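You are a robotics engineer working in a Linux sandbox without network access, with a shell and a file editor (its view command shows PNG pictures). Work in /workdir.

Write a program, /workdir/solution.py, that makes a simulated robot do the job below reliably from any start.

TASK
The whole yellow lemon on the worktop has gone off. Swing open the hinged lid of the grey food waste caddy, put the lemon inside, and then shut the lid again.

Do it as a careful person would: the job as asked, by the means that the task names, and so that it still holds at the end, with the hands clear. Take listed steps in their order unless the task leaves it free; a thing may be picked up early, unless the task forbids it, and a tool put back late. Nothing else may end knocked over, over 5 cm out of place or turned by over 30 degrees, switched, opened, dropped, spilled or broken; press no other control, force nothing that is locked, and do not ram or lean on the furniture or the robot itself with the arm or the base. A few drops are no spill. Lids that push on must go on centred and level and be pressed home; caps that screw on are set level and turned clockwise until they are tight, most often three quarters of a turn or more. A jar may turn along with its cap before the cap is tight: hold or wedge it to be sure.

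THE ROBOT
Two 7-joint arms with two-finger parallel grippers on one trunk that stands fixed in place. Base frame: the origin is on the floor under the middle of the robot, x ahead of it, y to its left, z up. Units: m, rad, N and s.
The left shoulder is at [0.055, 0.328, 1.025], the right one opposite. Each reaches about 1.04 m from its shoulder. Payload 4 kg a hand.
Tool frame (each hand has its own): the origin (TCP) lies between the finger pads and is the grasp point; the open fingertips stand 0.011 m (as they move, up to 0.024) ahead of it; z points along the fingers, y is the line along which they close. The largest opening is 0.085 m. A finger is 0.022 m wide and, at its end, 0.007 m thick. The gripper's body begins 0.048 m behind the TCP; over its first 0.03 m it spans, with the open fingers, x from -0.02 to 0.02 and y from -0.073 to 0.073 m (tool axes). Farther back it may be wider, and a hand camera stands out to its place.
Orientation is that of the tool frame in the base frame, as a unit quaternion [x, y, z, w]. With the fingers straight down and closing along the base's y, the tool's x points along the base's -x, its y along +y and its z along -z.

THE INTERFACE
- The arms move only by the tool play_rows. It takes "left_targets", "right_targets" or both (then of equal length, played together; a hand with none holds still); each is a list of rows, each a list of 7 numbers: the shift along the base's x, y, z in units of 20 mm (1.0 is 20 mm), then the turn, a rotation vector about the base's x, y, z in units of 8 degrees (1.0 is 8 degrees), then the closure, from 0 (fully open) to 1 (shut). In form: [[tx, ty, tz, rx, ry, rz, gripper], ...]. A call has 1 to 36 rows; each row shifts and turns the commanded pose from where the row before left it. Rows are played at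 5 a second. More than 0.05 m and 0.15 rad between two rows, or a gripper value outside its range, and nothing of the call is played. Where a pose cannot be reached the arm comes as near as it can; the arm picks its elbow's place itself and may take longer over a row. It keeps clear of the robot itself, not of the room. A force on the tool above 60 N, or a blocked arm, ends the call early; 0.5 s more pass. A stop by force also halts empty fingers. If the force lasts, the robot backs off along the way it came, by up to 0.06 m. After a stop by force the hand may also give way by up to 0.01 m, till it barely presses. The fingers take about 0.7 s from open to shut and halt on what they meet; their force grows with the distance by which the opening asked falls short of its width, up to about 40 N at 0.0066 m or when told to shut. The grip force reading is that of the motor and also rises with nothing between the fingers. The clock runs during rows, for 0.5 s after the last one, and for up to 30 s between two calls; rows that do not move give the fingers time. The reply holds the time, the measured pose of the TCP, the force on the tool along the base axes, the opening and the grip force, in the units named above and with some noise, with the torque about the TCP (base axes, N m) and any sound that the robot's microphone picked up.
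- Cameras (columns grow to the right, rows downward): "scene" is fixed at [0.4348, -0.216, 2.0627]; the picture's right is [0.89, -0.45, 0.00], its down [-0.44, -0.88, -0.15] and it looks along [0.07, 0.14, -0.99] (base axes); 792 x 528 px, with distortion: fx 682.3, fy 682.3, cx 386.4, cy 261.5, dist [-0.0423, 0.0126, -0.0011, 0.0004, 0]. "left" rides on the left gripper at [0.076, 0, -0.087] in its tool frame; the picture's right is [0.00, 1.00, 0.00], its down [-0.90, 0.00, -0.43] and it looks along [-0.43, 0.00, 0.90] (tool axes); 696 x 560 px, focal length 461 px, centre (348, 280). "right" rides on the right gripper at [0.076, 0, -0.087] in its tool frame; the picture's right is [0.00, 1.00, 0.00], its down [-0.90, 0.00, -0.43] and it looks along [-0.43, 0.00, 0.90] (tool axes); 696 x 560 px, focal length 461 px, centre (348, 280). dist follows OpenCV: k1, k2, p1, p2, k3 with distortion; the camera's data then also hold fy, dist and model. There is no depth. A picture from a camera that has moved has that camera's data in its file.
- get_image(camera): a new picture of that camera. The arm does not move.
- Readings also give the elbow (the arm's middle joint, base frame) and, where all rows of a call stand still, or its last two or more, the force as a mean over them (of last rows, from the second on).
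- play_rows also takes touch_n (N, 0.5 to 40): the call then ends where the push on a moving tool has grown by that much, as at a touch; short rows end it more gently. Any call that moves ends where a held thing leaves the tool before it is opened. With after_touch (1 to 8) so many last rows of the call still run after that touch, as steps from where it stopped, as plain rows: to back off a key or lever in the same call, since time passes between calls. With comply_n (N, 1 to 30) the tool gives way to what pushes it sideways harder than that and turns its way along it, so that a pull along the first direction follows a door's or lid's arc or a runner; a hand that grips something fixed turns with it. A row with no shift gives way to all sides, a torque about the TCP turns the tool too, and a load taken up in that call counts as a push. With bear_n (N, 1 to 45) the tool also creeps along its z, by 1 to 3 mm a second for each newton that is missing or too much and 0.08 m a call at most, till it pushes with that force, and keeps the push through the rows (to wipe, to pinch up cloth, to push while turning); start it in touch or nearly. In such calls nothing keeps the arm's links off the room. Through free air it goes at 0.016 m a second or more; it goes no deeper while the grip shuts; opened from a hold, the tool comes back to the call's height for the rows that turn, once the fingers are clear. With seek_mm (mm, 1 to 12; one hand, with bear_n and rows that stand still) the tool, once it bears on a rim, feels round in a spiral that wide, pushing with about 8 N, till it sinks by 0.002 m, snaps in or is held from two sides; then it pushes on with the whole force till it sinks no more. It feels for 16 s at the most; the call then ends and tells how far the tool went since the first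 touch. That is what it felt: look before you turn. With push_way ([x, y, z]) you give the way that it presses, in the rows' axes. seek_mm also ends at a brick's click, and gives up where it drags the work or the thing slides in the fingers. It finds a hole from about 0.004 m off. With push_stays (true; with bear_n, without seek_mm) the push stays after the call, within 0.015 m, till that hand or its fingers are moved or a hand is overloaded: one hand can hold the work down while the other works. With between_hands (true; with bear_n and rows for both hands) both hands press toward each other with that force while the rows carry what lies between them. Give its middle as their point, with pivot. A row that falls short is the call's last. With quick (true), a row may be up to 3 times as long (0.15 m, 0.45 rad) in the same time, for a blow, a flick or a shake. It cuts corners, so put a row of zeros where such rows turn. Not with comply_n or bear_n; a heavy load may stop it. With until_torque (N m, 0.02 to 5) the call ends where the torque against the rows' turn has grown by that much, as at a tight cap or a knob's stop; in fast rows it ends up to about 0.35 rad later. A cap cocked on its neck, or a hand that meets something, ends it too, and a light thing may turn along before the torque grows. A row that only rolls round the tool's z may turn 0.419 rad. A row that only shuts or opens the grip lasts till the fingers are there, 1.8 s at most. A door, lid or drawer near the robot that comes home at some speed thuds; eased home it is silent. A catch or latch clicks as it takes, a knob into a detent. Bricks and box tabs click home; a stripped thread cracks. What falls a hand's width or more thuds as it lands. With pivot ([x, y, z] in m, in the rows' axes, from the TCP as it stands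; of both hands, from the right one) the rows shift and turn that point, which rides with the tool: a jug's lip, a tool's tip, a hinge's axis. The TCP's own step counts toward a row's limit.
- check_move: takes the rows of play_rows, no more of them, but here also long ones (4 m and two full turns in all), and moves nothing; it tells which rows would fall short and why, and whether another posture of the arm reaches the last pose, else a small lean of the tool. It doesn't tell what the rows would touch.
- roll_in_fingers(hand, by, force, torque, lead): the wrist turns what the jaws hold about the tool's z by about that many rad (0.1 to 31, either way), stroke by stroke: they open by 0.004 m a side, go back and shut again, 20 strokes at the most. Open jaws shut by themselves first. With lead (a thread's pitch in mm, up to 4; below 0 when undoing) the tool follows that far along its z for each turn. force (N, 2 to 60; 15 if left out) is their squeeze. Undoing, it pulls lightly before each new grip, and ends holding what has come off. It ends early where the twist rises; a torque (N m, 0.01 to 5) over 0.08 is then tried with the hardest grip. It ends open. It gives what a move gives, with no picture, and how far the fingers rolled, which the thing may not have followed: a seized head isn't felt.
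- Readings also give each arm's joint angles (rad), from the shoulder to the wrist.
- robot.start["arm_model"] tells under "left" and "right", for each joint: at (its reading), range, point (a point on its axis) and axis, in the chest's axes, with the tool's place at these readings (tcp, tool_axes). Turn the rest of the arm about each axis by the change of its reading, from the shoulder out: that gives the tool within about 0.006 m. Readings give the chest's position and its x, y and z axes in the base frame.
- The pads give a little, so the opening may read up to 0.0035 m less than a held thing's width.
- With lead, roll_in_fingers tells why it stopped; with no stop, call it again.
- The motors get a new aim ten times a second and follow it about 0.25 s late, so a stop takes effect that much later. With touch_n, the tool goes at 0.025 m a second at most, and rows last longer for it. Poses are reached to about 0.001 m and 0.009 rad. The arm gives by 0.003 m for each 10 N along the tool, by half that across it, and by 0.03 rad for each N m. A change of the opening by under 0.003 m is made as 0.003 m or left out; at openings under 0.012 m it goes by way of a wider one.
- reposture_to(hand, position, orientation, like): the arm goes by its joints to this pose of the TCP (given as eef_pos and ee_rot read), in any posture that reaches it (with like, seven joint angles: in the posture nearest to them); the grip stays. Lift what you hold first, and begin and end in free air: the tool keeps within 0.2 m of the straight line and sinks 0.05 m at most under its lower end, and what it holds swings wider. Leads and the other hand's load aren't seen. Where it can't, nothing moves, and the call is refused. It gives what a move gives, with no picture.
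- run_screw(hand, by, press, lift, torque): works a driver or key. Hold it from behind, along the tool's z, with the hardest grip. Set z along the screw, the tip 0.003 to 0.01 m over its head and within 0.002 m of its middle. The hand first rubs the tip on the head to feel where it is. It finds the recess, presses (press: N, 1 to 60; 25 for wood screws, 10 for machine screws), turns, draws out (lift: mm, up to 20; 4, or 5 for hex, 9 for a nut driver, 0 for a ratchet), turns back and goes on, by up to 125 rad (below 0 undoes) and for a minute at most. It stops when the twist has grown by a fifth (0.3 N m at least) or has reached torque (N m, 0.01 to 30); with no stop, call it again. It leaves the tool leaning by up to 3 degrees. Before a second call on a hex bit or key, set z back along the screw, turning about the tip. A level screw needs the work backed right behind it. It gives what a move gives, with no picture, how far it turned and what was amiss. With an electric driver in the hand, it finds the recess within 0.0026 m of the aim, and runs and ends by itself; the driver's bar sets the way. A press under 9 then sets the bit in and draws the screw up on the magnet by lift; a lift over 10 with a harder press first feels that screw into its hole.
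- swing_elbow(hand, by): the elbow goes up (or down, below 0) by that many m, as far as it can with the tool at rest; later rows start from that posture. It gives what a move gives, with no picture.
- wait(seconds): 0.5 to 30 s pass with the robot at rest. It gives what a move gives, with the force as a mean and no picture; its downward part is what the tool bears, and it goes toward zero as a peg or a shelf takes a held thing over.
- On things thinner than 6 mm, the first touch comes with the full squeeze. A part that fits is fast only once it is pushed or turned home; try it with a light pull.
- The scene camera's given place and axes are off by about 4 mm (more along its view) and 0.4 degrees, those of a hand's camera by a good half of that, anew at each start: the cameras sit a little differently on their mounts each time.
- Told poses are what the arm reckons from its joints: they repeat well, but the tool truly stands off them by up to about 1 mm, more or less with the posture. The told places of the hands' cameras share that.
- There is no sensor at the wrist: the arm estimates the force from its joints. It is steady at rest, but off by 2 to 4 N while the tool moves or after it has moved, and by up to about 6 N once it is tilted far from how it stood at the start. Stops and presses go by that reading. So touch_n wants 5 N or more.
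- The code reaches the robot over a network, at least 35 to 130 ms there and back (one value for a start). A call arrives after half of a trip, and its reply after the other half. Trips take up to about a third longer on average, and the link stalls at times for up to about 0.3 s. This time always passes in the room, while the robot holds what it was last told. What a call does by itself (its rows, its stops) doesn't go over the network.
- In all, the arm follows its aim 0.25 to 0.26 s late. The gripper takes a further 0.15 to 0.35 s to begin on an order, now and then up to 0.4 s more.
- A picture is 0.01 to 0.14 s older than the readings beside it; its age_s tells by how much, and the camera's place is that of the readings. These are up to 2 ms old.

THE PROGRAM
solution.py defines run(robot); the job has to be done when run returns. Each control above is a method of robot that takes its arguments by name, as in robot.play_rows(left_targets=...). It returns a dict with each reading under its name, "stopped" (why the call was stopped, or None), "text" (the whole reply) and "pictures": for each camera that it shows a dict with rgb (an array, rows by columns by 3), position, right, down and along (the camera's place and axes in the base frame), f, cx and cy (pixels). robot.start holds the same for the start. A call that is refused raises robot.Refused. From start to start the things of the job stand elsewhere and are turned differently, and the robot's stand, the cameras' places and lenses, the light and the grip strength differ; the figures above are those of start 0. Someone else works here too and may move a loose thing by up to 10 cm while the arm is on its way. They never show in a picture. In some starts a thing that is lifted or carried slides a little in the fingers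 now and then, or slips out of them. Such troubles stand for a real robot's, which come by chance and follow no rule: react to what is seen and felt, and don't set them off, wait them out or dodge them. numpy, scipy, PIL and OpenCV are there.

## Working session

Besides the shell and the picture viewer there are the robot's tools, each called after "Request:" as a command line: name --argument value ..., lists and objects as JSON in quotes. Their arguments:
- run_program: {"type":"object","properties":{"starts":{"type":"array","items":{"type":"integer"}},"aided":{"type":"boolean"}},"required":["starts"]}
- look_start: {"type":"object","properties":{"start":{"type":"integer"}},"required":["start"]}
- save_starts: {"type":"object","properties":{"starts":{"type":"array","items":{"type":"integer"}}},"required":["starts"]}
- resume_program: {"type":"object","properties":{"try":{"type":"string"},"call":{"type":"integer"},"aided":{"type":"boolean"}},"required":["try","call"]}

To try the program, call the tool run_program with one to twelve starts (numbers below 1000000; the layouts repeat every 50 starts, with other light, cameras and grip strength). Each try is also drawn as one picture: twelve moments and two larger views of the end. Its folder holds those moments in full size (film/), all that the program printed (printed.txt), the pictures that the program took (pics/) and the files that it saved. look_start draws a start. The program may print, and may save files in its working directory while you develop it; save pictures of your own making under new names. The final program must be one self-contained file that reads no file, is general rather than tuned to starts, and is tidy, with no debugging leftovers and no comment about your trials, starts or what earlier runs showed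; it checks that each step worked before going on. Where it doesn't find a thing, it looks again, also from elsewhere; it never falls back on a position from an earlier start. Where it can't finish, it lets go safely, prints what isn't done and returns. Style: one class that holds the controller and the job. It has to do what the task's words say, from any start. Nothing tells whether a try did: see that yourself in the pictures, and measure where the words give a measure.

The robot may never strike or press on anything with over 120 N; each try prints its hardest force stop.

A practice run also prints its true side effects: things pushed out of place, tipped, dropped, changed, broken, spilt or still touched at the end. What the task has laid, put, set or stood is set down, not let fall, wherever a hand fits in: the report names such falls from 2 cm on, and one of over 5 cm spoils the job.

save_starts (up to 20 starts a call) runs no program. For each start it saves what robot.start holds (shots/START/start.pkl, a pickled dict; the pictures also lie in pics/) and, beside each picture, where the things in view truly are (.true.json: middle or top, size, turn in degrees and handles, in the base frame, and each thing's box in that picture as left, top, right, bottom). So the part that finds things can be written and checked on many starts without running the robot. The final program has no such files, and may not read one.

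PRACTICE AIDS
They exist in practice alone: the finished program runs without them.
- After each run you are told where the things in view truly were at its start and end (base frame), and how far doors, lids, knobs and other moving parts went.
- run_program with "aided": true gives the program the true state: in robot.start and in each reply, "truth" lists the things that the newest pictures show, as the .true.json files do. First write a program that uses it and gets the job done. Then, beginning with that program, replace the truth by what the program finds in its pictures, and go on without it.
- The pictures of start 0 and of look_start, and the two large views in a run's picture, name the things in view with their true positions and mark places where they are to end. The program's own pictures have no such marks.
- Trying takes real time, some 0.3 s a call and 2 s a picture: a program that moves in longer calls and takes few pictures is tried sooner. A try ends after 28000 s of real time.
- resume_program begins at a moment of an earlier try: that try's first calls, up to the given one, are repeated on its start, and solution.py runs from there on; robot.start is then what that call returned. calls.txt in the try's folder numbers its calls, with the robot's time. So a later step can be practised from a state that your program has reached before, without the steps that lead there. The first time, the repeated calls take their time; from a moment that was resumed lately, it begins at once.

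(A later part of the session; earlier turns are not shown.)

Request:
run_program --starts '[47,97,147,197,49,99,149,84,134,96,89,88]' --aided true

```text
start 47: the program ran to its end; ended at 157 s after 59 calls; force stops 0; side effects: none; picture: runs/031_start47/film.png
truly, at the start (base frame, m): food waste caddy lid middle [0.541, -0.395, 1.095], turned to -0.0 degrees (shut 0.0, open 108.0); lemon middle [0.555, -0.042, 0.928]; food waste caddy middle [0.54, -0.395, 0.994], turned 95.0 degrees; food waste caddy handle middle [0.447, -0.403, 1.053], turned to -94.0 degrees (shut -94.0, open 94.0)
truly, at the end (base frame, m): food waste caddy lid middle [0.512, -0.399, 1.095], turned to -0.0 degrees (shut 0.0, open 108.0); food waste caddy middle [0.511, -0.399, 0.994], turned 95.0 degrees; food waste caddy handle middle [0.418, -0.408, 1.053], turned to -94.0 degrees (shut -94.0, open 94.0)
truly, parts that move: food waste caddy lid turns from 0 (shut) to 108 (open) degrees: -0 at the start, -0 to 108 on the way, -0 at the end; food waste caddy handle turns from -94 (shut) to 94 (open) degrees: -94 at the start, -94 to -94 on the way, -94 at the end
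Done: the lemon lies in the caddy and the lid is shut.
END 156.8 cpu 19

start 97: the program ran to its end; ended at 186 s after 70 calls; force stops 0; side effects: none; picture: runs/031_start97/film.png
truly, at the start (base frame, m): food waste caddy lid middle [0.541, -0.395, 1.095], turned to -0.0 degrees (shut 0.0, open 108.0); lemon middle [0.555, -0.042, 0.928]; food waste caddy middle [0.54, -0.395, 0.994], turned 95.0 degrees; food waste caddy handle middle [0.447, -0.403, 1.053], turned to -94.0 degrees (shut -94.0, open 94.0)
truly, at the end (base frame, m): food waste caddy lid middle [0.561, -0.441, 1.095], turned to -0.0 degrees (shut 0.0, open 108.0); food waste caddy middle [0.56, -0.441, 0.994], turned 91.0 degrees; food waste caddy handle middle [0.466, -0.442, 1.053], turned to -94.0 degrees (shut -94.0, open 94.0)
truly, parts that move: food waste caddy lid turns from 0 (shut) to 108 (open) degrees: -0 at the start, -0 to 108 on the way, -0 at the end; food waste caddy handle turns from -94 (shut) to 94 (open) degrees: -94 at the start, -94 to -94 on the way, -94 at the end
Done: the lemon lies in the caddy and the lid is shut.
END 186.1 cpu 22

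start 147: the program ran to its end; ended at 158 s after 59 calls; force stops 0; side effects: none; picture: runs/031_start147/film.png
truly, at the start (base frame, m): food waste caddy lid middle [0.541, -0.395, 1.095], turned to -0.0 degrees (shut 0.0, open 108.0); lemon middle [0.555, -0.042, 0.928]; food waste caddy middle [0.54, -0.395, 0.994], turned 95.0 degrees; food waste caddy handle middle [0.447, -0.403, 1.053], turned to -94.0 degrees (shut -94.0, open 94.0)
truly, at the end (base frame, m): food waste caddy lid middle [0.524, -0.395, 1.095], turned to -0.0 degrees (shut 0.0, open 108.0); food waste caddy middle [0.523, -0.395, 0.994], turned 94.0 degrees; food waste caddy handle middle [0.43, -0.402, 1.053], turned to -94.0 degrees (shut -94.0, open 94.0)
truly, parts that move: food waste caddy lid turns from 0 (shut) to 108 (open) degrees: -0 at the start, -0 to 108 on the way, -0 at the end; food waste caddy handle turns from -94 (shut) to 94 (open) degrees: -94 at the start, -94 to -94 on the way, -94 at the end; spray rocker turns from 12 (shut) to 0 (open) degrees: 0 at the start, 0 to 0 on the way, 0 at the end; spray head slides from 0 (shut) to 150 (open) mm: -0 at the start, -0 to -0 on the way, -0 at the end; pause button slides from 3 (shut) to 0 (open) mm: -0 at the start, -0 to -0 on the way, -0 at the end
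Done: the lemon lies in the caddy and the lid is shut.
END 158.2 cpu 18

start 197: the program ran to its end; ended at 220 s after 81 calls; force stops 0; side effects: none; picture: runs/031_start197/film.png
truly, at the start (base frame, m): food waste caddy lid middle [0.541, -0.395, 1.095], turned to -0.0 degrees (shut 0.0, open 108.0); lemon middle [0.555, -0.042, 0.928]; food waste caddy middle [0.54, -0.395, 0.994], turned 95.0 degrees; food waste caddy handle middle [0.447, -0.403, 1.053], turned to -94.0 degrees (shut -94.0, open 94.0)
truly, at the end (base frame, m): food waste caddy lid middle [0.563, -0.344, 1.095], turned to -0.0 degrees (shut 0.0, open 108.0); food waste caddy middle [0.562, -0.344, 0.994], turned 104.0 degrees
truly, parts that move: food waste caddy lid turns from 0 (shut) to 108 (open) degrees: -0 at the start, -0 to 108 on the way, -0 at the end; food waste caddy handle turns from -94 (shut) to 94 (open) degrees: -94 at the start, -94 to -94 on the way, -94 at the end
Done: the lemon lies in the caddy and the lid is shut.
END 220.3 cpu 25

start 49: the program ran to its end; ended at 250 s after 88 calls; force stops 0; side effects: none; picture: runs/031_start49/film.png
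truly, at the start (base frame, m): food waste caddy lid middle [0.645, -0.342, 1.095], turned to -0.0 degrees (shut 0.0, open 108.0); lemon middle [0.594, 0.346, 0.928]; food waste caddy middle [0.645, -0.341, 0.994], turned 1.0 degrees; food waste caddy handle middle [0.643, -0.247, 1.053], turned to -94.0 degrees (shut -94.0, open 94.0)
truly, at the end (base frame, m): food waste caddy lid middle [0.638, -0.326, 1.095], turned to -0.0 degrees (shut 0.0, open 108.0); lemon middle [0.637, -0.316, 0.932]; food waste caddy middle [0.638, -0.325, 0.994], turned 0.0 degrees
truly, parts that move: food waste caddy lid turns from 0 (shut) to 108 (open) degrees: -0 at the start, -0 to 108 on the way, -0 at the end; food waste caddy handle turns from -94 (shut) to 94 (open) degrees: -94 at the start, -94 to -94 on the way, -94 at the end; spray rocker turns from 12 (shut) to 0 (open) degrees: 0 at the start, 0 to 0 on the way, 0 at the end; spray head slides from 0 (shut) to 150 (open) mm: -0 at the start, -0 to -0 on the way, -0 at the end; pause button slides from 3 (shut) to 0 (open) mm: -0 at the start, -0 to -0 on the way, -0 at the end
Done: the lemon lies in the caddy and the lid is shut.
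END 250.1 cpu 29

start 99: the program ran to its end; ended at 231 s after 83 calls; force stops 0; side effects: none; picture: runs/031_start99/film.png
truly, at the start (base frame, m): food waste caddy lid middle [0.645, -0.342, 1.095], turned to -0.0 degrees (shut 0.0, open 108.0); lemon middle [0.594, 0.346, 0.928]; food waste caddy middle [0.645, -0.341, 0.994], turned 1.0 degrees; food waste caddy handle middle [0.643, -0.247, 1.053], turned to -94.0 degrees (shut -94.0, open 94.0)
truly, at the end (base frame, m): food waste caddy lid middle [0.643, -0.334, 1.095], turned to -0.0 degrees (shut 0.0, open 108.0); lemon middle [0.619, -0.327, 0.932]; food waste caddy middle [0.643, -0.333, 0.994], turned 0.0 degrees
truly, parts that move: food waste caddy lid turns from 0 (shut) to 108 (open) degrees: -0 at the start, -0 to 108 on the way, -0 at the end; food waste caddy handle turns from -94 (shut) to 94 (open) degrees: -94 at the start, -94 to -94 on the way, -94 at the end; spray rocker turns from 12 (shut) to 0 (open) degrees: 0 at the start, 0 to 0 on the way, 0 at the end; spray head slides from 0 (shut) to 150 (open) mm: -0 at the start, -0 to -0 on the way, -0 at the end; pause button slides from 3 (shut) to 0 (open) mm: -0 at the start, -0 to -0 on the way, -0 at the end
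Done: the lemon lies in the caddy and the lid is shut.
END 231.3 cpu 28

start 149: the program ran to its end; ended at 229 s after 80 calls; force stops 0; side effects: none; picture: runs/031_start149/film.png
truly, at the start (base frame, m): food waste caddy lid middle [0.645, -0.342, 1.095], turned to -0.0 degrees (shut 0.0, open 108.0); lemon middle [0.594, 0.346, 0.928]; food waste caddy middle [0.645, -0.341, 0.994], turned 1.0 degrees; food waste caddy handle middle [0.643, -0.247, 1.053], turned to -94.0 degrees (shut -94.0, open 94.0)
truly, at the end (base frame, m): food waste caddy lid middle [0.641, -0.332, 1.095], turned to -0.0 degrees (shut 0.0, open 108.0); lemon middle [0.629, -0.348, 0.932]
truly, parts that move: food waste caddy lid turns from 0 (shut) to 108 (open) degrees: -0 at the start, -0 to 108 on the way, -0 at the end; food waste caddy handle turns from -94 (shut) to 94 (open) degrees: -94 at the start, -94 to -94 on the way, -94 at the end; spray rocker turns from 12 (shut) to 0 (open) degrees: 0 at the start, 0 to 0 on the way, 0 at the end; spray head slides from 0 (shut) to 150 (open) mm: -0 at the start, -0 to -0 on the way, -0 at the end; pause button slides from 3 (shut) to 0 (open) mm: -0 at the start, -0 to -0 on the way, -0 at the end
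Done: the lemon lies in the caddy and the lid is shut.
END 228.8 cpu 27

start 84: the program ran to its end; ended at 187 s after 64 calls; force stops 0; side effects: none; picture: runs/031_start84/film.png
truly, at the start (base frame, m): food waste caddy lid middle [0.649, -0.269, 1.095], turned to -0.0 degrees (shut 0.0, open 108.0); lemon middle [0.694, 0.409, 0.928]; food waste caddy middle [0.65, -0.269, 0.994], turned -102.0 degrees; food waste caddy handle middle [0.742, -0.288, 1.053], turned to -94.0 degrees (shut -94.0, open 94.0)
truly, at the end (base frame, m): food waste caddy lid middle [0.662, -0.269, 1.095], turned to -0.0 degrees (shut 0.0, open 108.0); lemon middle [0.695, -0.322, 0.932]; food waste caddy middle [0.663, -0.269, 0.994], turned -101.0 degrees
truly, parts that move: food waste caddy lid turns from 0 (shut) to 108 (open) degrees: -0 at the start, -0 to 108 on the way, -0 at the end; food waste caddy handle turns from -94 (shut) to 94 (open) degrees: -94 at the start, -94 to -94 on the way, -94 at the end; spray rocker turns from 12 (shut) to 0 (open) degrees: 0 at the start, 0 to 0 on the way, 0 at the end; spray head slides from 0 (shut) to 150 (open) mm: -0 at the start, -0 to -0 on the way, -0 at the end; toaster browning dial turns from 0 (shut) to 250 (open) degrees: 100 at the start, 100 to 100 on the way, 100 at the end; strainer knob slides from 0 (shut) to 4 (open) mm: 0 at the start, 0 to 0 on the way, 0 at the end
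Done: the lemon lies in the caddy and the lid is shut.
END 186.8 cpu 18

start 134: the program ran to its end; ended at 193 s after 65 calls; force stops 0; side effects: none; picture: runs/031_start134/film.png
truly, at the start (base frame, m): food waste caddy lid middle [0.649, -0.269, 1.095], turned to -0.0 degrees (shut 0.0, open 108.0); lemon middle [0.694, 0.409, 0.928]; food waste caddy middle [0.65, -0.269, 0.994], turned -102.0 degrees; food waste caddy handle middle [0.742, -0.288, 1.053], turned to -94.0 degrees (shut -94.0, open 94.0)
truly, at the end (base frame, m): food waste caddy lid middle [0.653, -0.275, 1.095], turned to -0.0 degrees (shut 0.0, open 108.0); lemon middle [0.686, -0.319, 0.932]; food waste caddy middle [0.654, -0.275, 0.994], turned -102.0 degrees
truly, parts that move: food waste caddy lid turns from 0 (shut) to 108 (open) degrees: -0 at the start, -0 to 108 on the way, -0 at the end; food waste caddy handle turns from -94 (shut) to 94 (open) degrees: -94 at the start, -94 to -94 on the way, -94 at the end; toaster browning dial turns from 0 (shut) to 250 (open) degrees: 100 at the start, 100 to 100 on the way, 100 at the end; spray rocker turns from 12 (shut) to 0 (open) degrees: 0 at the start, 0 to 0 on the way, 0 at the end; spray head slides from 0 (shut) to 150 (open) mm: -0 at the start, -0 to -0 on the way, -0 at the end; top drawer slides from 0 (shut) to 475 (open) mm: 0 at the start, 0 to 0 on the way, 0 at the end
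Done: the lemon lies in the caddy and the lid is shut.
END 193.1 cpu 19

start 96: the program ran to its end; ended at 174 s after 62 calls; force stops 0; side effects: lemon on the floor; picture: runs/031_start96/film.png
truly, at the start (base frame, m): food waste caddy lid middle [0.605, -0.162, 1.095], turned to -0.0 degrees (shut 0.0, open 108.0); lemon middle [0.847, 0.124, 0.928]; food waste caddy middle [0.604, -0.161, 0.994], turned 48.0 degrees; food waste caddy handle middle [0.534, -0.098, 1.053], turned to -94.0 degrees (shut -94.0, open 94.0); sponge middle [0.697, -0.47, 0.914]; greasy plate middle [0.442, -0.682, 0.91], turned -135.0 degrees
truly, at the end (base frame, m): food waste caddy lid middle [0.497, -0.062, 1.179], turned to 108.0 degrees (shut 0.0, open 108.0); lemon middle [0.095, 0.34, 0.028]; food waste caddy middle [0.594, -0.149, 0.994], turned 48.0 degrees; dish cloth middle [0.11, -0.797, 0.901], its own corners [[0.111, -0.601, 0.901], [-0.08, -0.788, 0.902], [0.106, -0.984, 0.901], [0.297, -0.797, 0.903]], 100% lying open; tall glass middle [0.269, -0.933, 0.975], turned -135.0 degrees; tumbler middle [0.343, -0.852, 0.946], turned -135.0 degrees; greasy plate middle [0.442, -0.682, 0.91], turned -135.0 degrees
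truly, parts that move: food waste caddy lid turns from 0 (shut) to 108 (open) degrees: -0 at the start, -0 to 108 on the way, 108 at the end; food waste caddy handle turns from -94 (shut) to 94 (open) degrees: -94 at the start, -94 to -94 on the way, -94 at the end; spray rocker turns from 12 (shut) to 0 (open) degrees: 0 at the start, 0 to 0 on the way, 0 at the end; pause button slides from 3 (shut) to 0 (open) mm: -0 at the start, -0 to -0 on the way, -0 at the end; spray head slides from 0 (shut) to 150 (open) mm: -0 at the start, -0 to -0 on the way, -0 at the end
Not done: put the lemon inside, shut the lid (the lemon can't be found).
END 174.3 cpu 23

start 89: the program ran to its end; ended at 188 s after 65 calls; force stops 0; side effects: none; picture: runs/031_start89/film.png
truly, at the start (base frame, m): food waste caddy lid middle [0.59, -0.077, 1.095], turned to -0.0 degrees (shut 0.0, open 108.0); lemon middle [0.681, 0.135, 0.928]; food waste caddy middle [0.591, -0.077, 0.994], turned -103.0 degrees; food waste caddy handle middle [0.682, -0.099, 1.053], turned to -94.0 degrees (shut -94.0, open 94.0)
truly, at the end (base frame, m): food waste caddy lid middle [0.608, -0.082, 1.095], turned to -0.0 degrees (shut 0.0, open 108.0); lemon middle [0.598, -0.114, 0.932]; food waste caddy middle [0.609, -0.082, 0.994], turned -104.0 degrees
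truly, parts that move: food waste caddy lid turns from 0 (shut) to 108 (open) degrees: -0 at the start, -0 to 108 on the way, -0 at the end; food waste caddy handle turns from -94 (shut) to 94 (open) degrees: -94 at the start, -94 to -94 on the way, -94 at the end; pause button slides from 3 (shut) to 0 (open) mm: -0 at the start, -0 to -0 on the way, -0 at the end; spray rocker turns from 12 (shut) to 0 (open) degrees: 0 at the start, 0 to 0 on the way, 0 at the end; spray head slides from 0 (shut) to 150 (open) mm: -0 at the start, -0 to -0 on the way, -0 at the end; strainer knob slides from 0 (shut) to 4 (open) mm: 0 at the start, 0 to 0 on the way, 0 at the end; tap spout turns from -29 (shut) to 75 (open) degrees: -29.3 at the start, -29.3 to -29.3 on the way, -29.3 at the end
Done: the lemon lies in the caddy and the lid is shut.
END 187.9 cpu 18

start 88: the program ran to its end; ended at 168 s after 60 calls; force stops 0; side effects: none; picture: runs/031_start88/film.png
truly, at the start (base frame, m): food waste caddy lid middle [0.672, -0.281, 1.095], turned to -0.0 degrees (shut 0.0, open 108.0); lemon middle [0.687, -0.048, 0.928]; food waste caddy middle [0.671, -0.28, 0.994], turned 37.0 degrees; food waste caddy handle middle [0.614, -0.205, 1.053], turned to -94.0 degrees (shut -94.0, open 94.0)
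truly, at the end (base frame, m): food waste caddy lid middle [0.672, -0.278, 1.095], turned to -0.0 degrees (shut 0.0, open 108.0); food waste caddy middle [0.671, -0.277, 0.994], turned 38.0 degrees
truly, parts that move: food waste caddy lid turns from 0 (shut) to 108 (open) degrees: -0 at the start, -0 to 108 on the way, -0 at the end; food waste caddy handle turns from -94 (shut) to 94 (open) degrees: -94 at the start, -94 to -94 on the way, -94 at the end; spray head slides from 0 (shut) to 150 (open) mm: -0 at the start, -0 to -0 on the way, -0 at the end
Done: the lemon lies in the caddy and the lid is shut.
END 168.4 cpu 17
```

```bash
cd /workdir && cp dev/main.py solution.py; for d in runs/031_*; do echo "== $d"; grep -E '!!|##|confirm False|swing False|HANDOVER|None \[|SWING|survey|set_down|back_off|appraise' $d/log.txt | cut -c1-170; done
```

```text
== runs/031_start134
 20.4 SWING 1.2 right [0.009 0.    1.   ] [ -67.5 -112.5 -152.5 -192.5]
 36.6 survey 0.0041 score 0.47 true [ 0.65  -0.269] lid -0 xy err [ 1. -1.] tab err(u,s,n) [-2.5  1.1  1.8]
 60.7 back_off 0.0699 [1.4, 2.9, 1.6] [-0.297, 0.452, -0.763, 1.583, 2.169, 0.768, 1.141]
 69.8 survey 0.0022 score 0.52 true [ 0.654 -0.272] lid 108 xy err [-1. -0.] tab err(u,s,n) [-0.7 -0.  -1.1]
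 80.5 appraise left [0.702 0.415 0.929] [0.001 0.423 2.003]
 80.5 appraise right [0.702 0.415 0.929] [90.613  0.846  0.011]
106.9 survey 0.0015 score 0.51 true [ 0.654 -0.272] lid 108 xy err [-0. -1.] tab err(u,s,n) [-0.9 -0.7 -1. ]
118.5   .. left None [("left joints allow a turn about the tool's z of", [2.967, -3.142])] [0.3, -1.9, 1.3] [-0.562 -0.014  3.13 ] 0.006 [0.682, 1.22, -0.429, 0.318, 0.28
120.3 set_down [ 0.681 -0.295  0.956] [ 0.681 -0.296  0.941] tilt 36
126.3 SWING 1.2 right [0.009 0.    1.   ] [ -65.  -112.5 -152.5 -190. ]
149.2 survey 0.0013 score 0.55 true [ 0.654 -0.272] lid 108 xy err [-1. -1.] tab err(u,s,n) [-0.6  0.6 -0.7]
175.2 back_off 0.0699 [-1.8, 2.8, -2.3] [-0.328, 0.108, -0.96, 2.253, 1.784, 0.81, 0.939]
182.5 survey 0.0049 score 0.47 true [ 0.654 -0.275] lid -0 xy err [ 0. -2.] tab err(u,s,n) [-0.7  1.4  0.6]
== runs/031_start147
 20.5 SWING 0.5 right [-0.009  0.     1.   ] [  2.5 -17.5 -47.5 -77.5]
 30.6 survey 0.0082 score 0.54 true [ 0.54  -0.395] lid -0 xy err [-1. -1.] tab err(u,s,n) [-0.9 -0.2  0.9]
 54.0   .. right None [("right joints allow a turn about the tool's z of", [3.84, -2.793])] [0.3, 0.0, 3.0] [-1.794  0.329  3.702] 0.004 [-0.438, -0.213, 0.026, 1.353, -0
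 54.0 back_off 0.07 [0.3, 0.0, 3.0] [-0.438, -0.213, 0.026, 1.353, -0.248, 1.566, 0.49]
 56.0   .. right None [("right joints allow a turn about the tool's z of", [3.84, -2.793])] [0.6, -0.2, 0.9] [-1.694  0.329  3.702] 0.005 [-0.438, -0.211, 0.026, 1.349, -
 60.3 survey 0.0124 score 0.54 true [ 0.524 -0.395] lid 108 xy err [ 2. -1.] tab err(u,s,n) [-1.7 -0.5 -0.2]
 65.9 appraise left [ 0.55  -0.045  0.929] [0.    0.403 3.025]
 65.9 appraise right [ 0.55  -0.045  0.929] [0.013 0.393 0.131]
 94.8 survey 0.0025 score 0.51 true [ 0.524 -0.395] lid 108 xy err [2. 1.] tab err(u,s,n) [-2.5  1.4 -0.2]
106.3   .. right None [("right joints allow a turn about the tool's z of", [1.92, -6.109])] [-0.6, 0.7, 7.3] [1.852 1.105 2.725] 0.008 [0.23, 0.515, 0.447, 1.574, -0.218,
108.9   .. right None [("right joints allow a turn about the tool's z of", [1.92, -6.109])] [0.6, 0.8, 1.0] [1.552 1.105 3.425] 0.005 [0.23, 0.517, 0.447, 1.571, -0.216, 
108.9 set_down [ 0.536 -0.364  0.952] [ 0.536 -0.363  0.939] tilt 1
115.0 SWING 0.5 right [-0.009  0.     1.   ] [  2.5 -17.5 -47.5 -77.5]
121.1 survey 0.0034 score 0.54 true [ 0.524 -0.395] lid 108 xy err [ 1. -2.] tab err(u,s,n) [-0.4 -0.1 -0.8]
145.4 back_off 0.07 [-1.1, 0.3, 3.6] [0.033, 0.641, 0.347, 0.775, -0.213, 1.703, 0.288]
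152.8 survey 0.0031 score 0.54 true [ 0.523 -0.395] lid -0 xy err [-0. -1.] tab err(u,s,n) [-0.1 -1.2  1.8]
== runs/031_start149
 20.4 SWING 1.4 right [-0.009  0.244  1.   ] [2.5 2.5 2.5 2.5]
 32.3 survey 0.0063 score 0.53 true [ 0.645 -0.341] lid -0 xy err [0. 0.] tab err(u,s,n) [0.  0.5 0.3]
 60.0 back_off 0.0692 [1.7, -0.1, -0.7] [0.915, 1.049, 0.641, 0.782, 1.325, 1.805, -1.555]
 67.8 survey 0.0129 score 0.46 true [ 0.642 -0.33 ] lid 108 xy err [1. 2.] tab err(u,s,n) [0.6 1.  0.4]
 78.8 appraise left [0.602 0.349 0.929] [0.    1.085 5.229]
 78.8 appraise right [0.602 0.349 0.929] [26.461  1.449  0.015]
 98.0 HANDOVER
 98.0 appraise right [ 0.627 -0.108  0.932] [0.726 1.512 0.002]
 98.0 appraise right [ 0.627 -0.058  0.932] [0.151 0.783 0.008]
 98.0 appraise right [0.627 0.002 0.932] [0.103 0.807 0.003]
 98.0 appraise right [0.627 0.072 0.932] [0.087 0.709 0.005]
110.2 set_down [0.627 0.072 0.973] [0.627 0.072 0.934] tilt 0
121.5 appraise left [0.63  0.073 0.929] [0.    1.162 5.747]
121.5 appraise right [0.63  0.073 0.929] [0.092 0.699 0.004]
155.5 survey 0.0076 score 0.55 true [ 0.642 -0.33 ] lid 108 xy err [-1. -1.] tab err(u,s,n) [-0.6 -0.  -0.3]
166.4   .. right None [("right joints allow a turn about the tool's z of", [4.363, -2.793])] [2.0, 0.2, -0.5] [-0.371  1.977 -2.887] 0.009 [-0.047, 0.675, -0.021, 1.196, 
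170.5 set_down [ 0.635 -0.341  0.951] [ 0.635 -0.341  0.938] tilt 3
175.2   .. right None [("right joints allow a turn about the tool's z of", [4.189, -2.443])] [2.0, -0.9, 0.4] [-1.124  2.399 -3.089] 0.008 [-0.044, 0.487, -0.066, 0.873, 
177.0   .. right None [("right joints allow a turn about the tool's z of", [4.189, -2.443])] [1.1, -0.7, -0.1] [-0.724  2.499 -3.189] 0.005 [-0.045, 0.492, -0.068, 0.864,
177.0 SWING 1.5 right [-0.009  0.244 -1.   ] [2.5 2.5 2.5 2.5]
181.8 survey 0.0009 score 0.49 true [ 0.642 -0.33 ] lid 108 xy err [-2. -1.] tab err(u,s,n) [-0.6  0.3 -0.9]
213.2 back_off 0.0695 [1.0, 1.7, 5.4] [-0.232, 0.506, -0.066, 1.045, 0.019, 1.349, 1.765]
220.8 survey 0.0010 score 0.51 true [ 0.641 -0.331] lid -0 xy err [-0.  0.] tab err(u,s,n) [ 0.1 -0.2  0.5]
== runs/031_start197
 20.1 SWING 0.5 right [-0.009  0.     1.   ] [  5. -15. -45. -75.]
 30.2 survey 0.0088 score 0.57 true [ 0.54  -0.395] lid -0 xy err [-1. -1.] tab err(u,s,n) [-0.9 -0.   1.7]
 53.9   .. right None [("right joints allow a turn about the tool's z of", [4.189, -2.443])] [0.2, 0.8, 4.0] [-0.699 -0.422  3.605] 0.005 [-1.285, -0.278, -0.426, 1.388, 
 53.9 back_off 0.07 [0.2, 0.8, 4.0] [-1.285, -0.278, -0.426, 1.388, -0.552, 1.634, 0.801]
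 56.1   .. right None [("right joints allow a turn about the tool's z of", [4.189, -2.443])] [2.0, 0.5, -2.4] [-0.899 -0.322  3.605] 0.003 [-1.283, -0.278, -0.426, 1.386,
 60.6 survey 0.0186 score 0.57 true [ 0.52  -0.397] lid 108 xy err [-0. -1.] tab err(u,s,n) [-1.2  0.5  0.4]
 66.0 appraise left [ 0.564 -0.04   0.929] [0.    0.766 3.262]
 66.0 appraise right [ 0.564 -0.04   0.929] [0.01  0.393 0.101]
 97.3 survey inf score 0.01 true [ 0.561 -0.344] lid 108 xy err [-41. -54.] tab err(u,s,n) [ 13.6 -22.4  46.2]
109.2 set_down [ 0.557 -0.038  0.971] [ 0.556 -0.038  0.932] tilt 0
121.3 appraise left [ 0.564 -0.04   0.929] [0.    0.436 1.907]
121.3 appraise right [ 0.564 -0.04   0.929] [0.022 0.43  0.446]
153.2 survey 0.0085 score 0.45 true [ 0.561 -0.344] lid 108 xy err [1. 1.] tab err(u,s,n) [ 0.  -0.5  1.2]
156.0 survey 0.0009 score 0.47 true [ 0.561 -0.344] lid 108 xy err [1. 1.] tab err(u,s,n) [-0.3  1.5 -0.3]
169.4 set_down [ 0.565 -0.319  0.955] [ 0.565 -0.32   0.939] tilt 9
175.4 SWING 0.5 right [-0.009  0.     1.   ] [  7.5 -12.5 -42.5 -75. ]
181.5 survey 0.0021 score 0.59 true [ 0.561 -0.344] lid 108 xy err [ 1. -1.] tab err(u,s,n) [-1.   0.7  0.6]
206.4   ## heard: thud
206.4 back_off 0.07 [2.0, -1.0, 4.9] [0.094, 0.653, 0.246, 0.749, -0.195, 1.625, 0.321]
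214.2 survey 0.0024 score 0.54 true [ 0.562 -0.344] lid -0 xy err [-0. -0.] tab err(u,s,n) [-0.2 -0.5  1.7]
== runs/031_start47
 20.1 SWING 0.5 right [-0.009  0.     1.   ] [  5. -15. -45. -75.]
 30.6 survey 0.0092 score 0.59 true [ 0.54  -0.395] lid -0 xy err [-3. -2.] tab err(u,s,n) [-2.2 -0.7  0.6]
 53.5   .. right None [("right joints allow a turn about the tool's z of", [4.189, -3.665])] [1.6, 1.2, 0.2] [-1.223 -0.347  3.711] 0.006 [-0.543, -0.241, 0.002, 1.396, -
 53.5 back_off 0.0699 [1.6, 1.2, 0.2] [-0.543, -0.241, 0.002, 1.396, -0.318, 1.531, 0.578]
 55.5   .. right None [("right joints allow a turn about the tool's z of", [4.189, -3.665])] [2.8, 0.0, -3.8] [-1.123 -0.347  3.811] 0.004 [-0.541, -0.237, 0.0, 1.391, -0
 59.8 survey 0.0288 score 0.54 true [ 0.511 -0.398] lid 108 xy err [-2. -1.] tab err(u,s,n) [-1.5 -1.4  1.1]
 65.3 appraise left [ 0.557 -0.033  0.929] [0.    0.428 2.786]
 65.3 appraise right [ 0.557 -0.033  0.929] [0.009 0.47  0.059]
 93.9 survey 0.0014 score 0.52 true [ 0.511 -0.398] lid 108 xy err [-1. -1.] tab err(u,s,n) [-1.2 -1.2  0.4]
103.8   .. right None [("right joints allow a turn about the tool's z of", [2.094, -6.109])] [0.3, -1.8, -1.7] [-0.849  1.6   -2.539] 0.006 [0.14, 0.461, 0.328, 1.599, -0
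107.8 set_down [ 0.516 -0.368  0.95 ] [ 0.516 -0.368  0.938] tilt 1
113.7   .. right None [("right joints allow a turn about the tool's z of", [1.222, -5.236])] [0.4, -1.0, -1.4] [-1.123  1.479 -2.529] 0.005 [0.145, 0.321, 0.365, 1.133, -
113.7 SWING 0.5 right [-0.009  0.     1.   ] [  0. -20. -50. -80.]
119.4 survey 0.0018 score 0.53 true [ 0.511 -0.398] lid 108 xy err [-3. -1.] tab err(u,s,n) [-1.1 -1.8  0.8]
143.6   .. right None [("right joints allow a turn about the tool's z of", [3.665, -2.967])] [2.4, -1.6, 3.8] [ 0.073 -0.528  3.449] 0.020 [-0.021, 0.635, 0.216, 0.777, -
143.6 back_off 0.0699 [2.4, -1.6, 3.8] [-0.021, 0.635, 0.216, 0.777, -0.126, 1.733, 0.267]
146.0   .. right None [("right joints allow a turn about the tool's z of", [3.491, -2.967])] [0.4, -0.8, -2.3] [-0.027 -0.528  3.449] 0.018 [-0.021, 0.635, 0.216, 0.777, 
151.2 survey 0.0028 score 0.56 true [ 0.511 -0.399] lid -0 xy err [-2. -1.] tab err(u,s,n) [-2.5 -1.3  0.7]
== runs/031_start49
 20.3 SWING 1.6 right [-0.009 -0.244  1.   ] [10. 10. 10. 10.]
 32.7 survey 0.3163 score 0.52 true [ 0.645 -0.341] lid -0 xy err [-0.  2.] tab err(u,s,n) [-1.   0.4  0.8]
 32.7 back_off 0.0851 [-1.0, -0.9, 0.8] [-0.202, 0.401, -0.353, 0.714, 0.141, 1.758, 1.531]
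 38.2 swing False
 45.0 SWING 1.4 right [-0.009  0.244 -1.   ] [2.5 2.5 2.5 2.5]
 54.2 survey 0.0068 score 0.51 true [ 0.645 -0.341] lid -0 xy err [-1.  2.] tab err(u,s,n) [-1.4 -0.3  0.8]
 82.0 back_off 0.0693 [1.3, 0.3, -0.7] [0.84, 1.002, 0.363, 0.801, 1.538, 1.902, 1.557]
 90.3 survey 0.0153 score 0.48 true [ 0.64  -0.327] lid 108 xy err [0. 2.] tab err(u,s,n) [-0.   0.7  0.3]
100.3 appraise left [0.599 0.344 0.929] [0.    1.439 5.106]
100.3 appraise right [0.599 0.344 0.929] [20.793  1.071  0.01 ]
120.0 HANDOVER
120.0 appraise right [ 0.624 -0.105  0.932] [0.735 1.476 0.002]
120.0 appraise right [ 0.624 -0.055  0.932] [0.146 0.785 0.002]
120.0 appraise right [0.624 0.005 0.932] [0.093 0.744 0.007]
120.0 appraise right [0.624 0.075 0.932] [0.089 0.728 0.002]
132.3 set_down [0.624 0.074 0.972] [0.624 0.074 0.933] tilt 0
144.3 appraise left [0.627 0.073 0.929] [0.    1.284 5.75 ]
144.3 appraise right [0.627 0.073 0.929] [0.087 0.78  0.002]
178.3 survey 0.0047 score 0.44 true [ 0.64  -0.327] lid 108 xy err [-0.  0.] tab err(u,s,n) [-1.9  0.3  1.9]
192.9 set_down [ 0.641 -0.322  0.951] [ 0.642 -0.321  0.937] tilt 6
199.1 SWING 1.5 right [-0.009  0.244  1.   ] [2.5 2.5 2.5 2.5]
206.4 survey 0.0038 score 0.46 true [ 0.64  -0.327] lid 108 xy err [-3.  1.] tab err(u,s,n) [0.7 0.2 0.2]
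236.2 back_off 0.0693 [-1.1, 0.0, 1.6] [-0.115, 0.483, 0.131, 1.084, -0.082, 1.332, -1.333]
243.6 survey 0.0023 score 0.53 true [ 0.638 -0.325] lid -0 xy err [-1.  1.] tab err(u,s,n) [-0.6 -0.4 -0.3]
== runs/031_start84
 20.3 SWING 1.3 right [ 0.009  0.    -1.   ] [ -65.  -112.5 -152.5 -192.5]
 31.3 survey 0.0092 score 0.48 true [ 0.65  -0.269] lid -0 xy err [2. 0.] tab err(u,s,n) [-0.8  0.7  1.1]
 54.2   .. right None [("right joints allow a turn about the tool's z of", [2.269, -6.283])] [-1.5, 1.1, 3.3] [-0.802 -0.31   4.08 ] 0.012 [-0.335, 0.475, -0.838, 1.566, 
 54.2 back_off 0.07 [-1.5, 1.1, 3.3] [-0.335, 0.475, -0.838, 1.566, 2.161, 0.785, -1.944]
 56.6   .. right None [("right joints allow a turn about the tool's z of", [2.269, -6.283])] [-3.7, 2.0, -2.9] [-0.602 -0.31   4.08 ] 0.012 [-0.335, 0.473, -0.836, 1.566,
 65.2 survey 0.0138 score 0.58 true [ 0.665 -0.272] lid 108 xy err [-0.  1.] tab err(u,s,n) [-0.4 -0.9 -0.7]
 72.8 appraise left [0.693 0.4   0.929] [0.    0.426 2.396]
 72.8 appraise right [0.693 0.4   0.929] [85.089  0.845  0.011]
 98.8 survey 0.0015 score 0.58 true [ 0.665 -0.272] lid 108 xy err [-1. -1.] tab err(u,s,n) [-0.2  0.3 -0.6]
109.5   .. left None [("left joints allow a turn about the tool's z of", [2.793, -3.316])] [-0.7, -0.5, 0.1] [-0.711  3.121  1.267] 0.006 [0.686, 1.23, -0.337, 0.257, 0.1
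110.9   .. left None [("left joints allow a turn about the tool's z of", [2.967, -3.316]), ('the left wrist leant on something, up to 7 N', '')] [-0.7, -0.7, 1.1] [-0.311
112.5 set_down [ 0.69  -0.302  0.956] [ 0.69  -0.303  0.942] tilt 38
117.0   .. left None [("left joints allow a turn about the tool's z of", [3.316, -3.316])] [-0.6, -1.9, -0.9] [-0.093  3.589  0.387] 0.003 [0.506, 0.78, -0.443, 0.738, 0.
118.6   .. left None [("left joints allow a turn about the tool's z of", [3.316, -3.316])] [0.0, -1.1, -1.2] [0.007 3.089 0.687] 0.003 [0.508, 0.784, -0.442, 0.733, 0.084
118.6 SWING 1.2 right [0.009 0.    1.   ] [ -67.5 -112.5 -152.5 -192.5]
141.7 survey 0.0029 score 0.55 true [ 0.663 -0.269] lid 108 xy err [ 2. -1.] tab err(u,s,n) [ 2.2  1.2 -0.9]
168.4 back_off 0.07 [-3.5, 3.3, 2.3] [0.248, 0.093, -0.353, 2.272, 1.869, 0.785, 0.834]
175.4 survey 0.0027 score 0.48 true [ 0.663 -0.269] lid -0 xy err [ 3. -2.] tab err(u,s,n) [-3.1  1.1  1.6]
== runs/031_start88
 20.4 SWING 0.6 right [-0.009  0.     1.   ] [ 25.   5. -15. -35.]
 31.9 survey 0.0102 score 0.45 true [ 0.671 -0.28 ] lid -0 xy err [0. 1.] tab err(u,s,n) [0.  0.9 0.3]
 55.6 back_off 0.07 [2.3, -0.4, 6.7] [0.944, 0.531, 0.098, 1.037, 1.192, 1.761, -1.635]
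 62.0 survey 0.0030 score 0.52 true [ 0.67  -0.278] lid 108 xy err [-1.  0.] tab err(u,s,n) [0.3 0.2 0.6]
 70.5 appraise left [ 0.68  -0.045  0.929] [ 1.034  3.887 13.674]
 70.5 appraise right [ 0.68  -0.045  0.929] [1.048 1.667 0.008]
104.9 survey 0.0026 score 0.56 true [ 0.67  -0.278] lid 108 xy err [ 0. -2.] tab err(u,s,n) [-0.9 -1.5  1.3]
118.2 set_down [ 0.666 -0.285  0.954] [ 0.666 -0.285  0.938] tilt 3
124.3 SWING 0.7 right [-0.009  0.    -1.   ] [ 25.    7.5 -12.5 -32.5]
128.6 survey 0.0023 score 0.49 true [ 0.67  -0.278] lid 108 xy err [-0.  0.] tab err(u,s,n) [ 0.4 -0.2  0.6]
152.7   .. right None [("right joints allow a turn about the tool's z of", [5.411, -1.047]), ('heard', 'thud')] [0.9, -0.6, 5.0] [1.19  0.314 3.194] 0.003 [0.096, 0.773, 
152.7   ## heard: thud
152.7 back_off 0.07 [0.9, -0.6, 5.0] [0.096, 0.773, -0.087, 0.588, 0.435, 1.564, 2.119]
154.7   .. right None [("right joints allow a turn about the tool's z of", [5.411, -1.047])] [0.1, 0.3, 0.7] [1.19  0.314 3.394] 0.003 [0.096, 0.773, -0.087, 0.588, 0.435
159.8 survey 0.0027 score 0.51 true [ 0.671 -0.277] lid -0 xy err [ 0. -0.] tab err(u,s,n) [-0.9  0.3  2. ]
== runs/031_start89
 20.2 SWING 0.7 right [0.009 0.    1.   ] [ -90. -125. -155. -185.]
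 35.2 survey 0.0084 score 0.55 true [ 0.591 -0.077] lid -0 xy err [-2.  1.] tab err(u,s,n) [ 3.6 -0.2  0.2]
 59.1   .. right None [("right joints allow a turn about the tool's z of", [4.538, -1.571])] [0.9, 1.1, 4.3] [-0.564  0.122  3.043] 0.005 [0.571, 0.417, -0.126, 1.342, 1.
 59.1 back_off 0.07 [0.9, 1.1, 4.3] [0.571, 0.417, -0.126, 1.342, 1.508, 0.911, 1.491]
 61.6   .. right None [("right joints allow a turn about the tool's z of", [4.538, -1.571])] [-0.2, 0.7, -1.3] [-0.464  0.022  3.043] 0.005 [0.571, 0.417, -0.124, 1.342, 
 67.7 survey 0.0156 score 0.55 true [ 0.61  -0.081] lid 108 xy err [-1.  1.] tab err(u,s,n) [-0.3 -0.4 -1.8]
 78.6 appraise left [0.681 0.128 0.929] [0.027 0.443 0.068]
 78.6 appraise right [0.681 0.128 0.929] [0.687 1.085 0.009]
103.2 survey 0.0016 score 0.53 true [ 0.61  -0.081] lid 108 xy err [-1. -0.] tab err(u,s,n) [-0.7  0.2  0.4]
117.4 set_down [ 0.602 -0.113  0.955] [ 0.602 -0.113  0.938] tilt 11
123.9 SWING 0.7 right [0.009 0.    1.   ] [ -90.  -127.5 -157.5 -187.5]
143.5 survey 0.0011 score 0.55 true [ 0.61  -0.081] lid 108 xy err [-1.  1.] tab err(u,s,n) [-1.1 -1.  -0.5]
169.3 back_off 0.07 [-0.2, -0.4, 0.5] [1.047, 0.602, -0.204, 2.087, 1.738, 1.632, 0.471]
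177.2 survey 0.0035 score 0.51 true [ 0.609 -0.082] lid -0 xy err [3. 0.] tab err(u,s,n) [-2.9 -0.2  0.8]
== runs/031_start96
 19.9 SWING 0.4 right [-0.009  0.    -1.   ] [ 15.   -2.5 -22.5 -42.5]
 34.1 survey 0.0038 score 0.48 true [ 0.604 -0.161] lid -0 xy err [-0. -1.] tab err(u,s,n) [1.  0.3 1.3]
 57.3   .. right None [("right joints allow a turn about the tool's z of", [4.712, -1.571])] [-0.7, 4.8, 5.4] [-0.31   0.57   3.174] 0.005 [1.07, 0.508, -0.12, 0.942, 1.1
 57.3 back_off 0.07 [-0.7, 4.8, 5.4] [1.07, 0.508, -0.12, 0.942, 1.185, 1.929, 1.536]
 59.9   .. right None [("right joints allow a turn about the tool's z of", [4.712, -1.571])] [-0.3, 3.5, -0.8] [-0.81   0.97   3.074] 0.005 [1.072, 0.508, -0.12, 0.944, 1
 64.8 survey 0.0166 score 0.65 true [ 0.594 -0.149] lid 108 xy err [-1. -1.] tab err(u,s,n) [ 0.5 -0.6 -0.6]
 74.8 appraise left [0.845 0.12  0.929] [0.286 0.531 5.28 ]
 74.8 appraise right [0.845 0.12  0.929] [2.922 2.141 0.004]
 97.1 HANDOVER
 97.1 appraise right [ 0.769 -0.014  0.932] [1.863 2.734 0.001]
 97.1 appraise right [0.804 0.022 0.932] [1.678 1.659 0.004]
 97.1 appraise right [0.846 0.065 0.932] [2.057 2.055 0.001]
 97.1 appraise right [0.894 0.115 0.932] [12.633  4.291  0.004]
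 97.1 route left inf NO ROUTE !!
 97.1 route left inf NO ROUTE !!
 97.1 route left inf NO ROUTE !!
105.3   !! left None [('left hand out of reach, approached as far as the arm can', 'row 5 (row 5: joint 4 at its end (1 is at the shoulder); short by 0.025 m and 0.0 rad)
112.0 route left inf NO ROUTE !!
112.0 route left inf NO ROUTE !!
112.0 route left inf NO ROUTE !!
129.9   ## heard: thud, thud
129.9 set_down [0.138 0.677 1.177] [0.138 0.677 0.936] tilt 8
134.0   .. left None [("left joints allow a turn about the tool's z of", [1.047, -4.887])] [0.9, -1.4, -1.6] [0.166 0.555 3.145] 0.002 [-1.765, 0.068, 0.264, 2.046, -0.63
137.2 lemon None [0.095, 0.34, 0.028] []
137.2 lemon None [0.095, 0.34, 0.028] []
174.3 lemon None [0.095, 0.34, 0.028] [(array([0.24 , 0.426, 0.929]), np.float64(-1.2400084302749574), array([0.022, 0.033]))]
174.3 lemon None [0.095, 0.34, 0.028] [(array([0.264, 0.315, 0.929]), np.float64(-1.4560614432007382), array([0.021, 0.033]))]
174.3 lemon None [0.095, 0.34, 0.028] [(array([0.222, 0.209, 0.929]), np.float64(-1.9422543955264717), array([0.019, 0.028]))]
174.3 lemon None [0.095, 0.34, 0.028] []
174.3 lemon None [0.095, 0.34, 0.028] [(array([ 0.263, -0.05 ,  0.929]), np.float64(-1.9269571338349336), array([0.013, 0.018]))]
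174.3 lemon None [0.095, 0.34, 0.028] [(array([0.219, 0.059, 0.929]), np.float64(-1.506985172291653), array([0.023, 0.029]))]
== runs/031_start97
 20.4 SWING 0.5 right [-0.009  0.     1.   ] [  2.5 -17.5 -47.5 -77.5]
 30.6 survey 0.0057 score 0.56 true [ 0.54  -0.395] lid -0 xy err [-2.  1.] tab err(u,s,n) [-2.3  1.   0.6]
 36.0 confirm False score 0.05 true [ 0.581 -0.442] lid -0 xy err [-43.  48.] tab err(u,s,n) [-38.5  59.5   0.8]
 36.0 back_off 0.0852 [1.3, 0.5, -0.3] [-0.12, 0.75, -0.077, 0.45, 0.042, 1.894, 0.166]
 39.4   !! right None [('right hand out of reach, approached as far as the arm can', 'row 6 (row 6: joint 6 at its end (1 is at the shoulder); short by 0.007 m and 0.0 ra
 40.9 swing False
 47.0 SWING 0.5 right [-0.009  0.     1.   ] [ 12.5  -7.5 -37.5 -67.5]
 54.6 survey 0.0059 score 0.55 true [ 0.581 -0.442] lid -0 xy err [-2.  0.] tab err(u,s,n) [-1.8  0.7  0.6]
 79.0   .. right None [("right joints allow a turn about the tool's z of", [3.84, -3.665])] [-1.8, 2.0, 6.7] [-2.763 -0.428  2.277] 0.009 [-0.534, -0.241, 0.049, 1.487, -
 79.0 back_off 0.07 [-1.8, 2.0, 6.7] [-0.534, -0.241, 0.049, 1.487, -0.358, 1.312, 0.576]
 81.0   .. right None [("right joints allow a turn about the tool's z of", [3.84, -3.665])] [-0.8, 2.7, 1.5] [-2.863 -0.428  2.277] 0.005 [-0.534, -0.239, 0.047, 1.485, -
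 85.6 survey 0.0171 score 0.56 true [ 0.561 -0.442] lid 108 xy err [1. 2.] tab err(u,s,n) [-1.   1.7 -0.2]
 90.8 appraise left [ 0.549 -0.041  0.929] [0.    0.47  7.615]
 90.8 appraise right [ 0.549 -0.041  0.929] [0.02  0.385 0.596]
120.3 survey 0.0028 score 0.50 true [ 0.561 -0.442] lid 108 xy err [ 0. -1.] tab err(u,s,n) [-1.7 -0.   0.6]
135.0 set_down [ 0.571 -0.436  0.951] [ 0.572 -0.437  0.938] tilt 3
141.2 SWING 0.5 right [-0.009  0.     1.   ] [ 10.  -12.5 -42.5 -72.5]
146.9 survey 0.0018 score 0.57 true [ 0.561 -0.442] lid 108 xy err [1. 1.] tab err(u,s,n) [-1.4  0.9  0.4]
172.6   .. right None [("right joints allow a turn about the tool's z of", [3.491, -2.967])] [1.9, 1.3, 5.6] [-1.38  -0.569  2.973] 0.012 [-0.155, 0.656, 0.134, 0.742, -0
172.6 back_off 0.07 [1.9, 1.3, 5.6] [-0.155, 0.656, 0.134, 0.742, -0.136, 1.588, 0.246]
174.6   .. right None [("right joints allow a turn about the tool's z of", [3.491, -2.967])] [1.1, 1.7, 0.8] [-1.38  -0.469  2.973] 0.011 [-0.155, 0.656, 0.134, 0.742, -0
180.5 survey 0.0034 score 0.55 true [ 0.56  -0.441] lid -0 xy err [-1.  1.] tab err(u,s,n) [-0.7  0.9  1.1]
== runs/031_start99
 20.4 SWING 1.6 right [-0.009  0.244  1.   ] [2.5 2.5 2.5 2.5]
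 32.4 survey 0.0156 score 0.52 true [ 0.645 -0.341] lid -0 xy err [-0. -0.] tab err(u,s,n) [0.5 0.4 1.1]
 61.6 back_off 0.0692 [-0.3, -0.7, 1.1] [0.929, 1.038, 0.66, 0.812, 1.309, 1.784, -1.569]
 69.7 survey 0.0084 score 0.48 true [ 0.644 -0.336] lid 108 xy err [-2.  2.] tab err(u,s,n) [ 0.5  1.4 -0.1]
 80.3 appraise left [0.585 0.348 0.929] [0.    0.933 5.64 ]
 80.3 appraise right [0.585 0.348 0.929] [17.506  1.073  0.004]
 99.2 HANDOVER
 99.2 appraise right [ 0.604 -0.112  0.932] [0.57  1.401 0.003]
 99.2 appraise right [ 0.606 -0.062  0.932] [0.134 0.808 0.008]
 99.2 appraise right [ 0.608 -0.002  0.932] [0.089 0.799 0.003]
 99.2 appraise right [0.611 0.068 0.932] [0.077 0.79  0.003]
111.2 set_down [0.611 0.068 0.973] [0.611 0.068 0.934] tilt 0
122.4 appraise left [0.597 0.072 0.929] [0.    0.821 4.969]
122.4 appraise right [0.597 0.072 0.929] [0.079 0.744 0.003]
158.8 survey 0.0151 score 0.55 true [ 0.644 -0.336] lid 108 xy err [-1. -1.] tab err(u,s,n) [-0.3  1.1 -0.2]
161.5 survey 0.0013 score 0.46 true [ 0.644 -0.336] lid 108 xy err [-1.  0.] tab err(u,s,n) [-0.8  0.8 -1.5]
175.1 set_down [ 0.624 -0.334  0.955] [ 0.624 -0.333  0.939] tilt 4
181.4 SWING 1.5 right [-0.009  0.244  1.   ] [5. 5. 5. 5.]
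186.6 survey 0.0026 score 0.47 true [ 0.644 -0.336] lid 108 xy err [-2.  2.] tab err(u,s,n) [ 0.7  1.6 -0.1]
217.7   .. right None [("right joints allow a turn about the tool's z of", [1.745, -4.887])] [-2.1, 1.6, 5.4] [0.25  0.171 4.471] 0.003 [-0.225, 0.497, -0.084, 1.061, 0.0
217.7 back_off 0.0692 [-2.1, 1.6, 5.4] [-0.225, 0.497, -0.084, 1.061, 0.073, 1.326, -1.417]
219.7   .. right None [("right joints allow a turn about the tool's z of", [1.745, -4.887])] [-1.6, 1.5, -0.7] [0.25  0.271 4.371] 0.003 [-0.225, 0.497, -0.084, 1.063, 0.
224.8 survey 0.0021 score 0.53 true [ 0.643 -0.333] lid -0 xy err [1. 1.] tab err(u,s,n) [-0.3  0.2  0.1]
```

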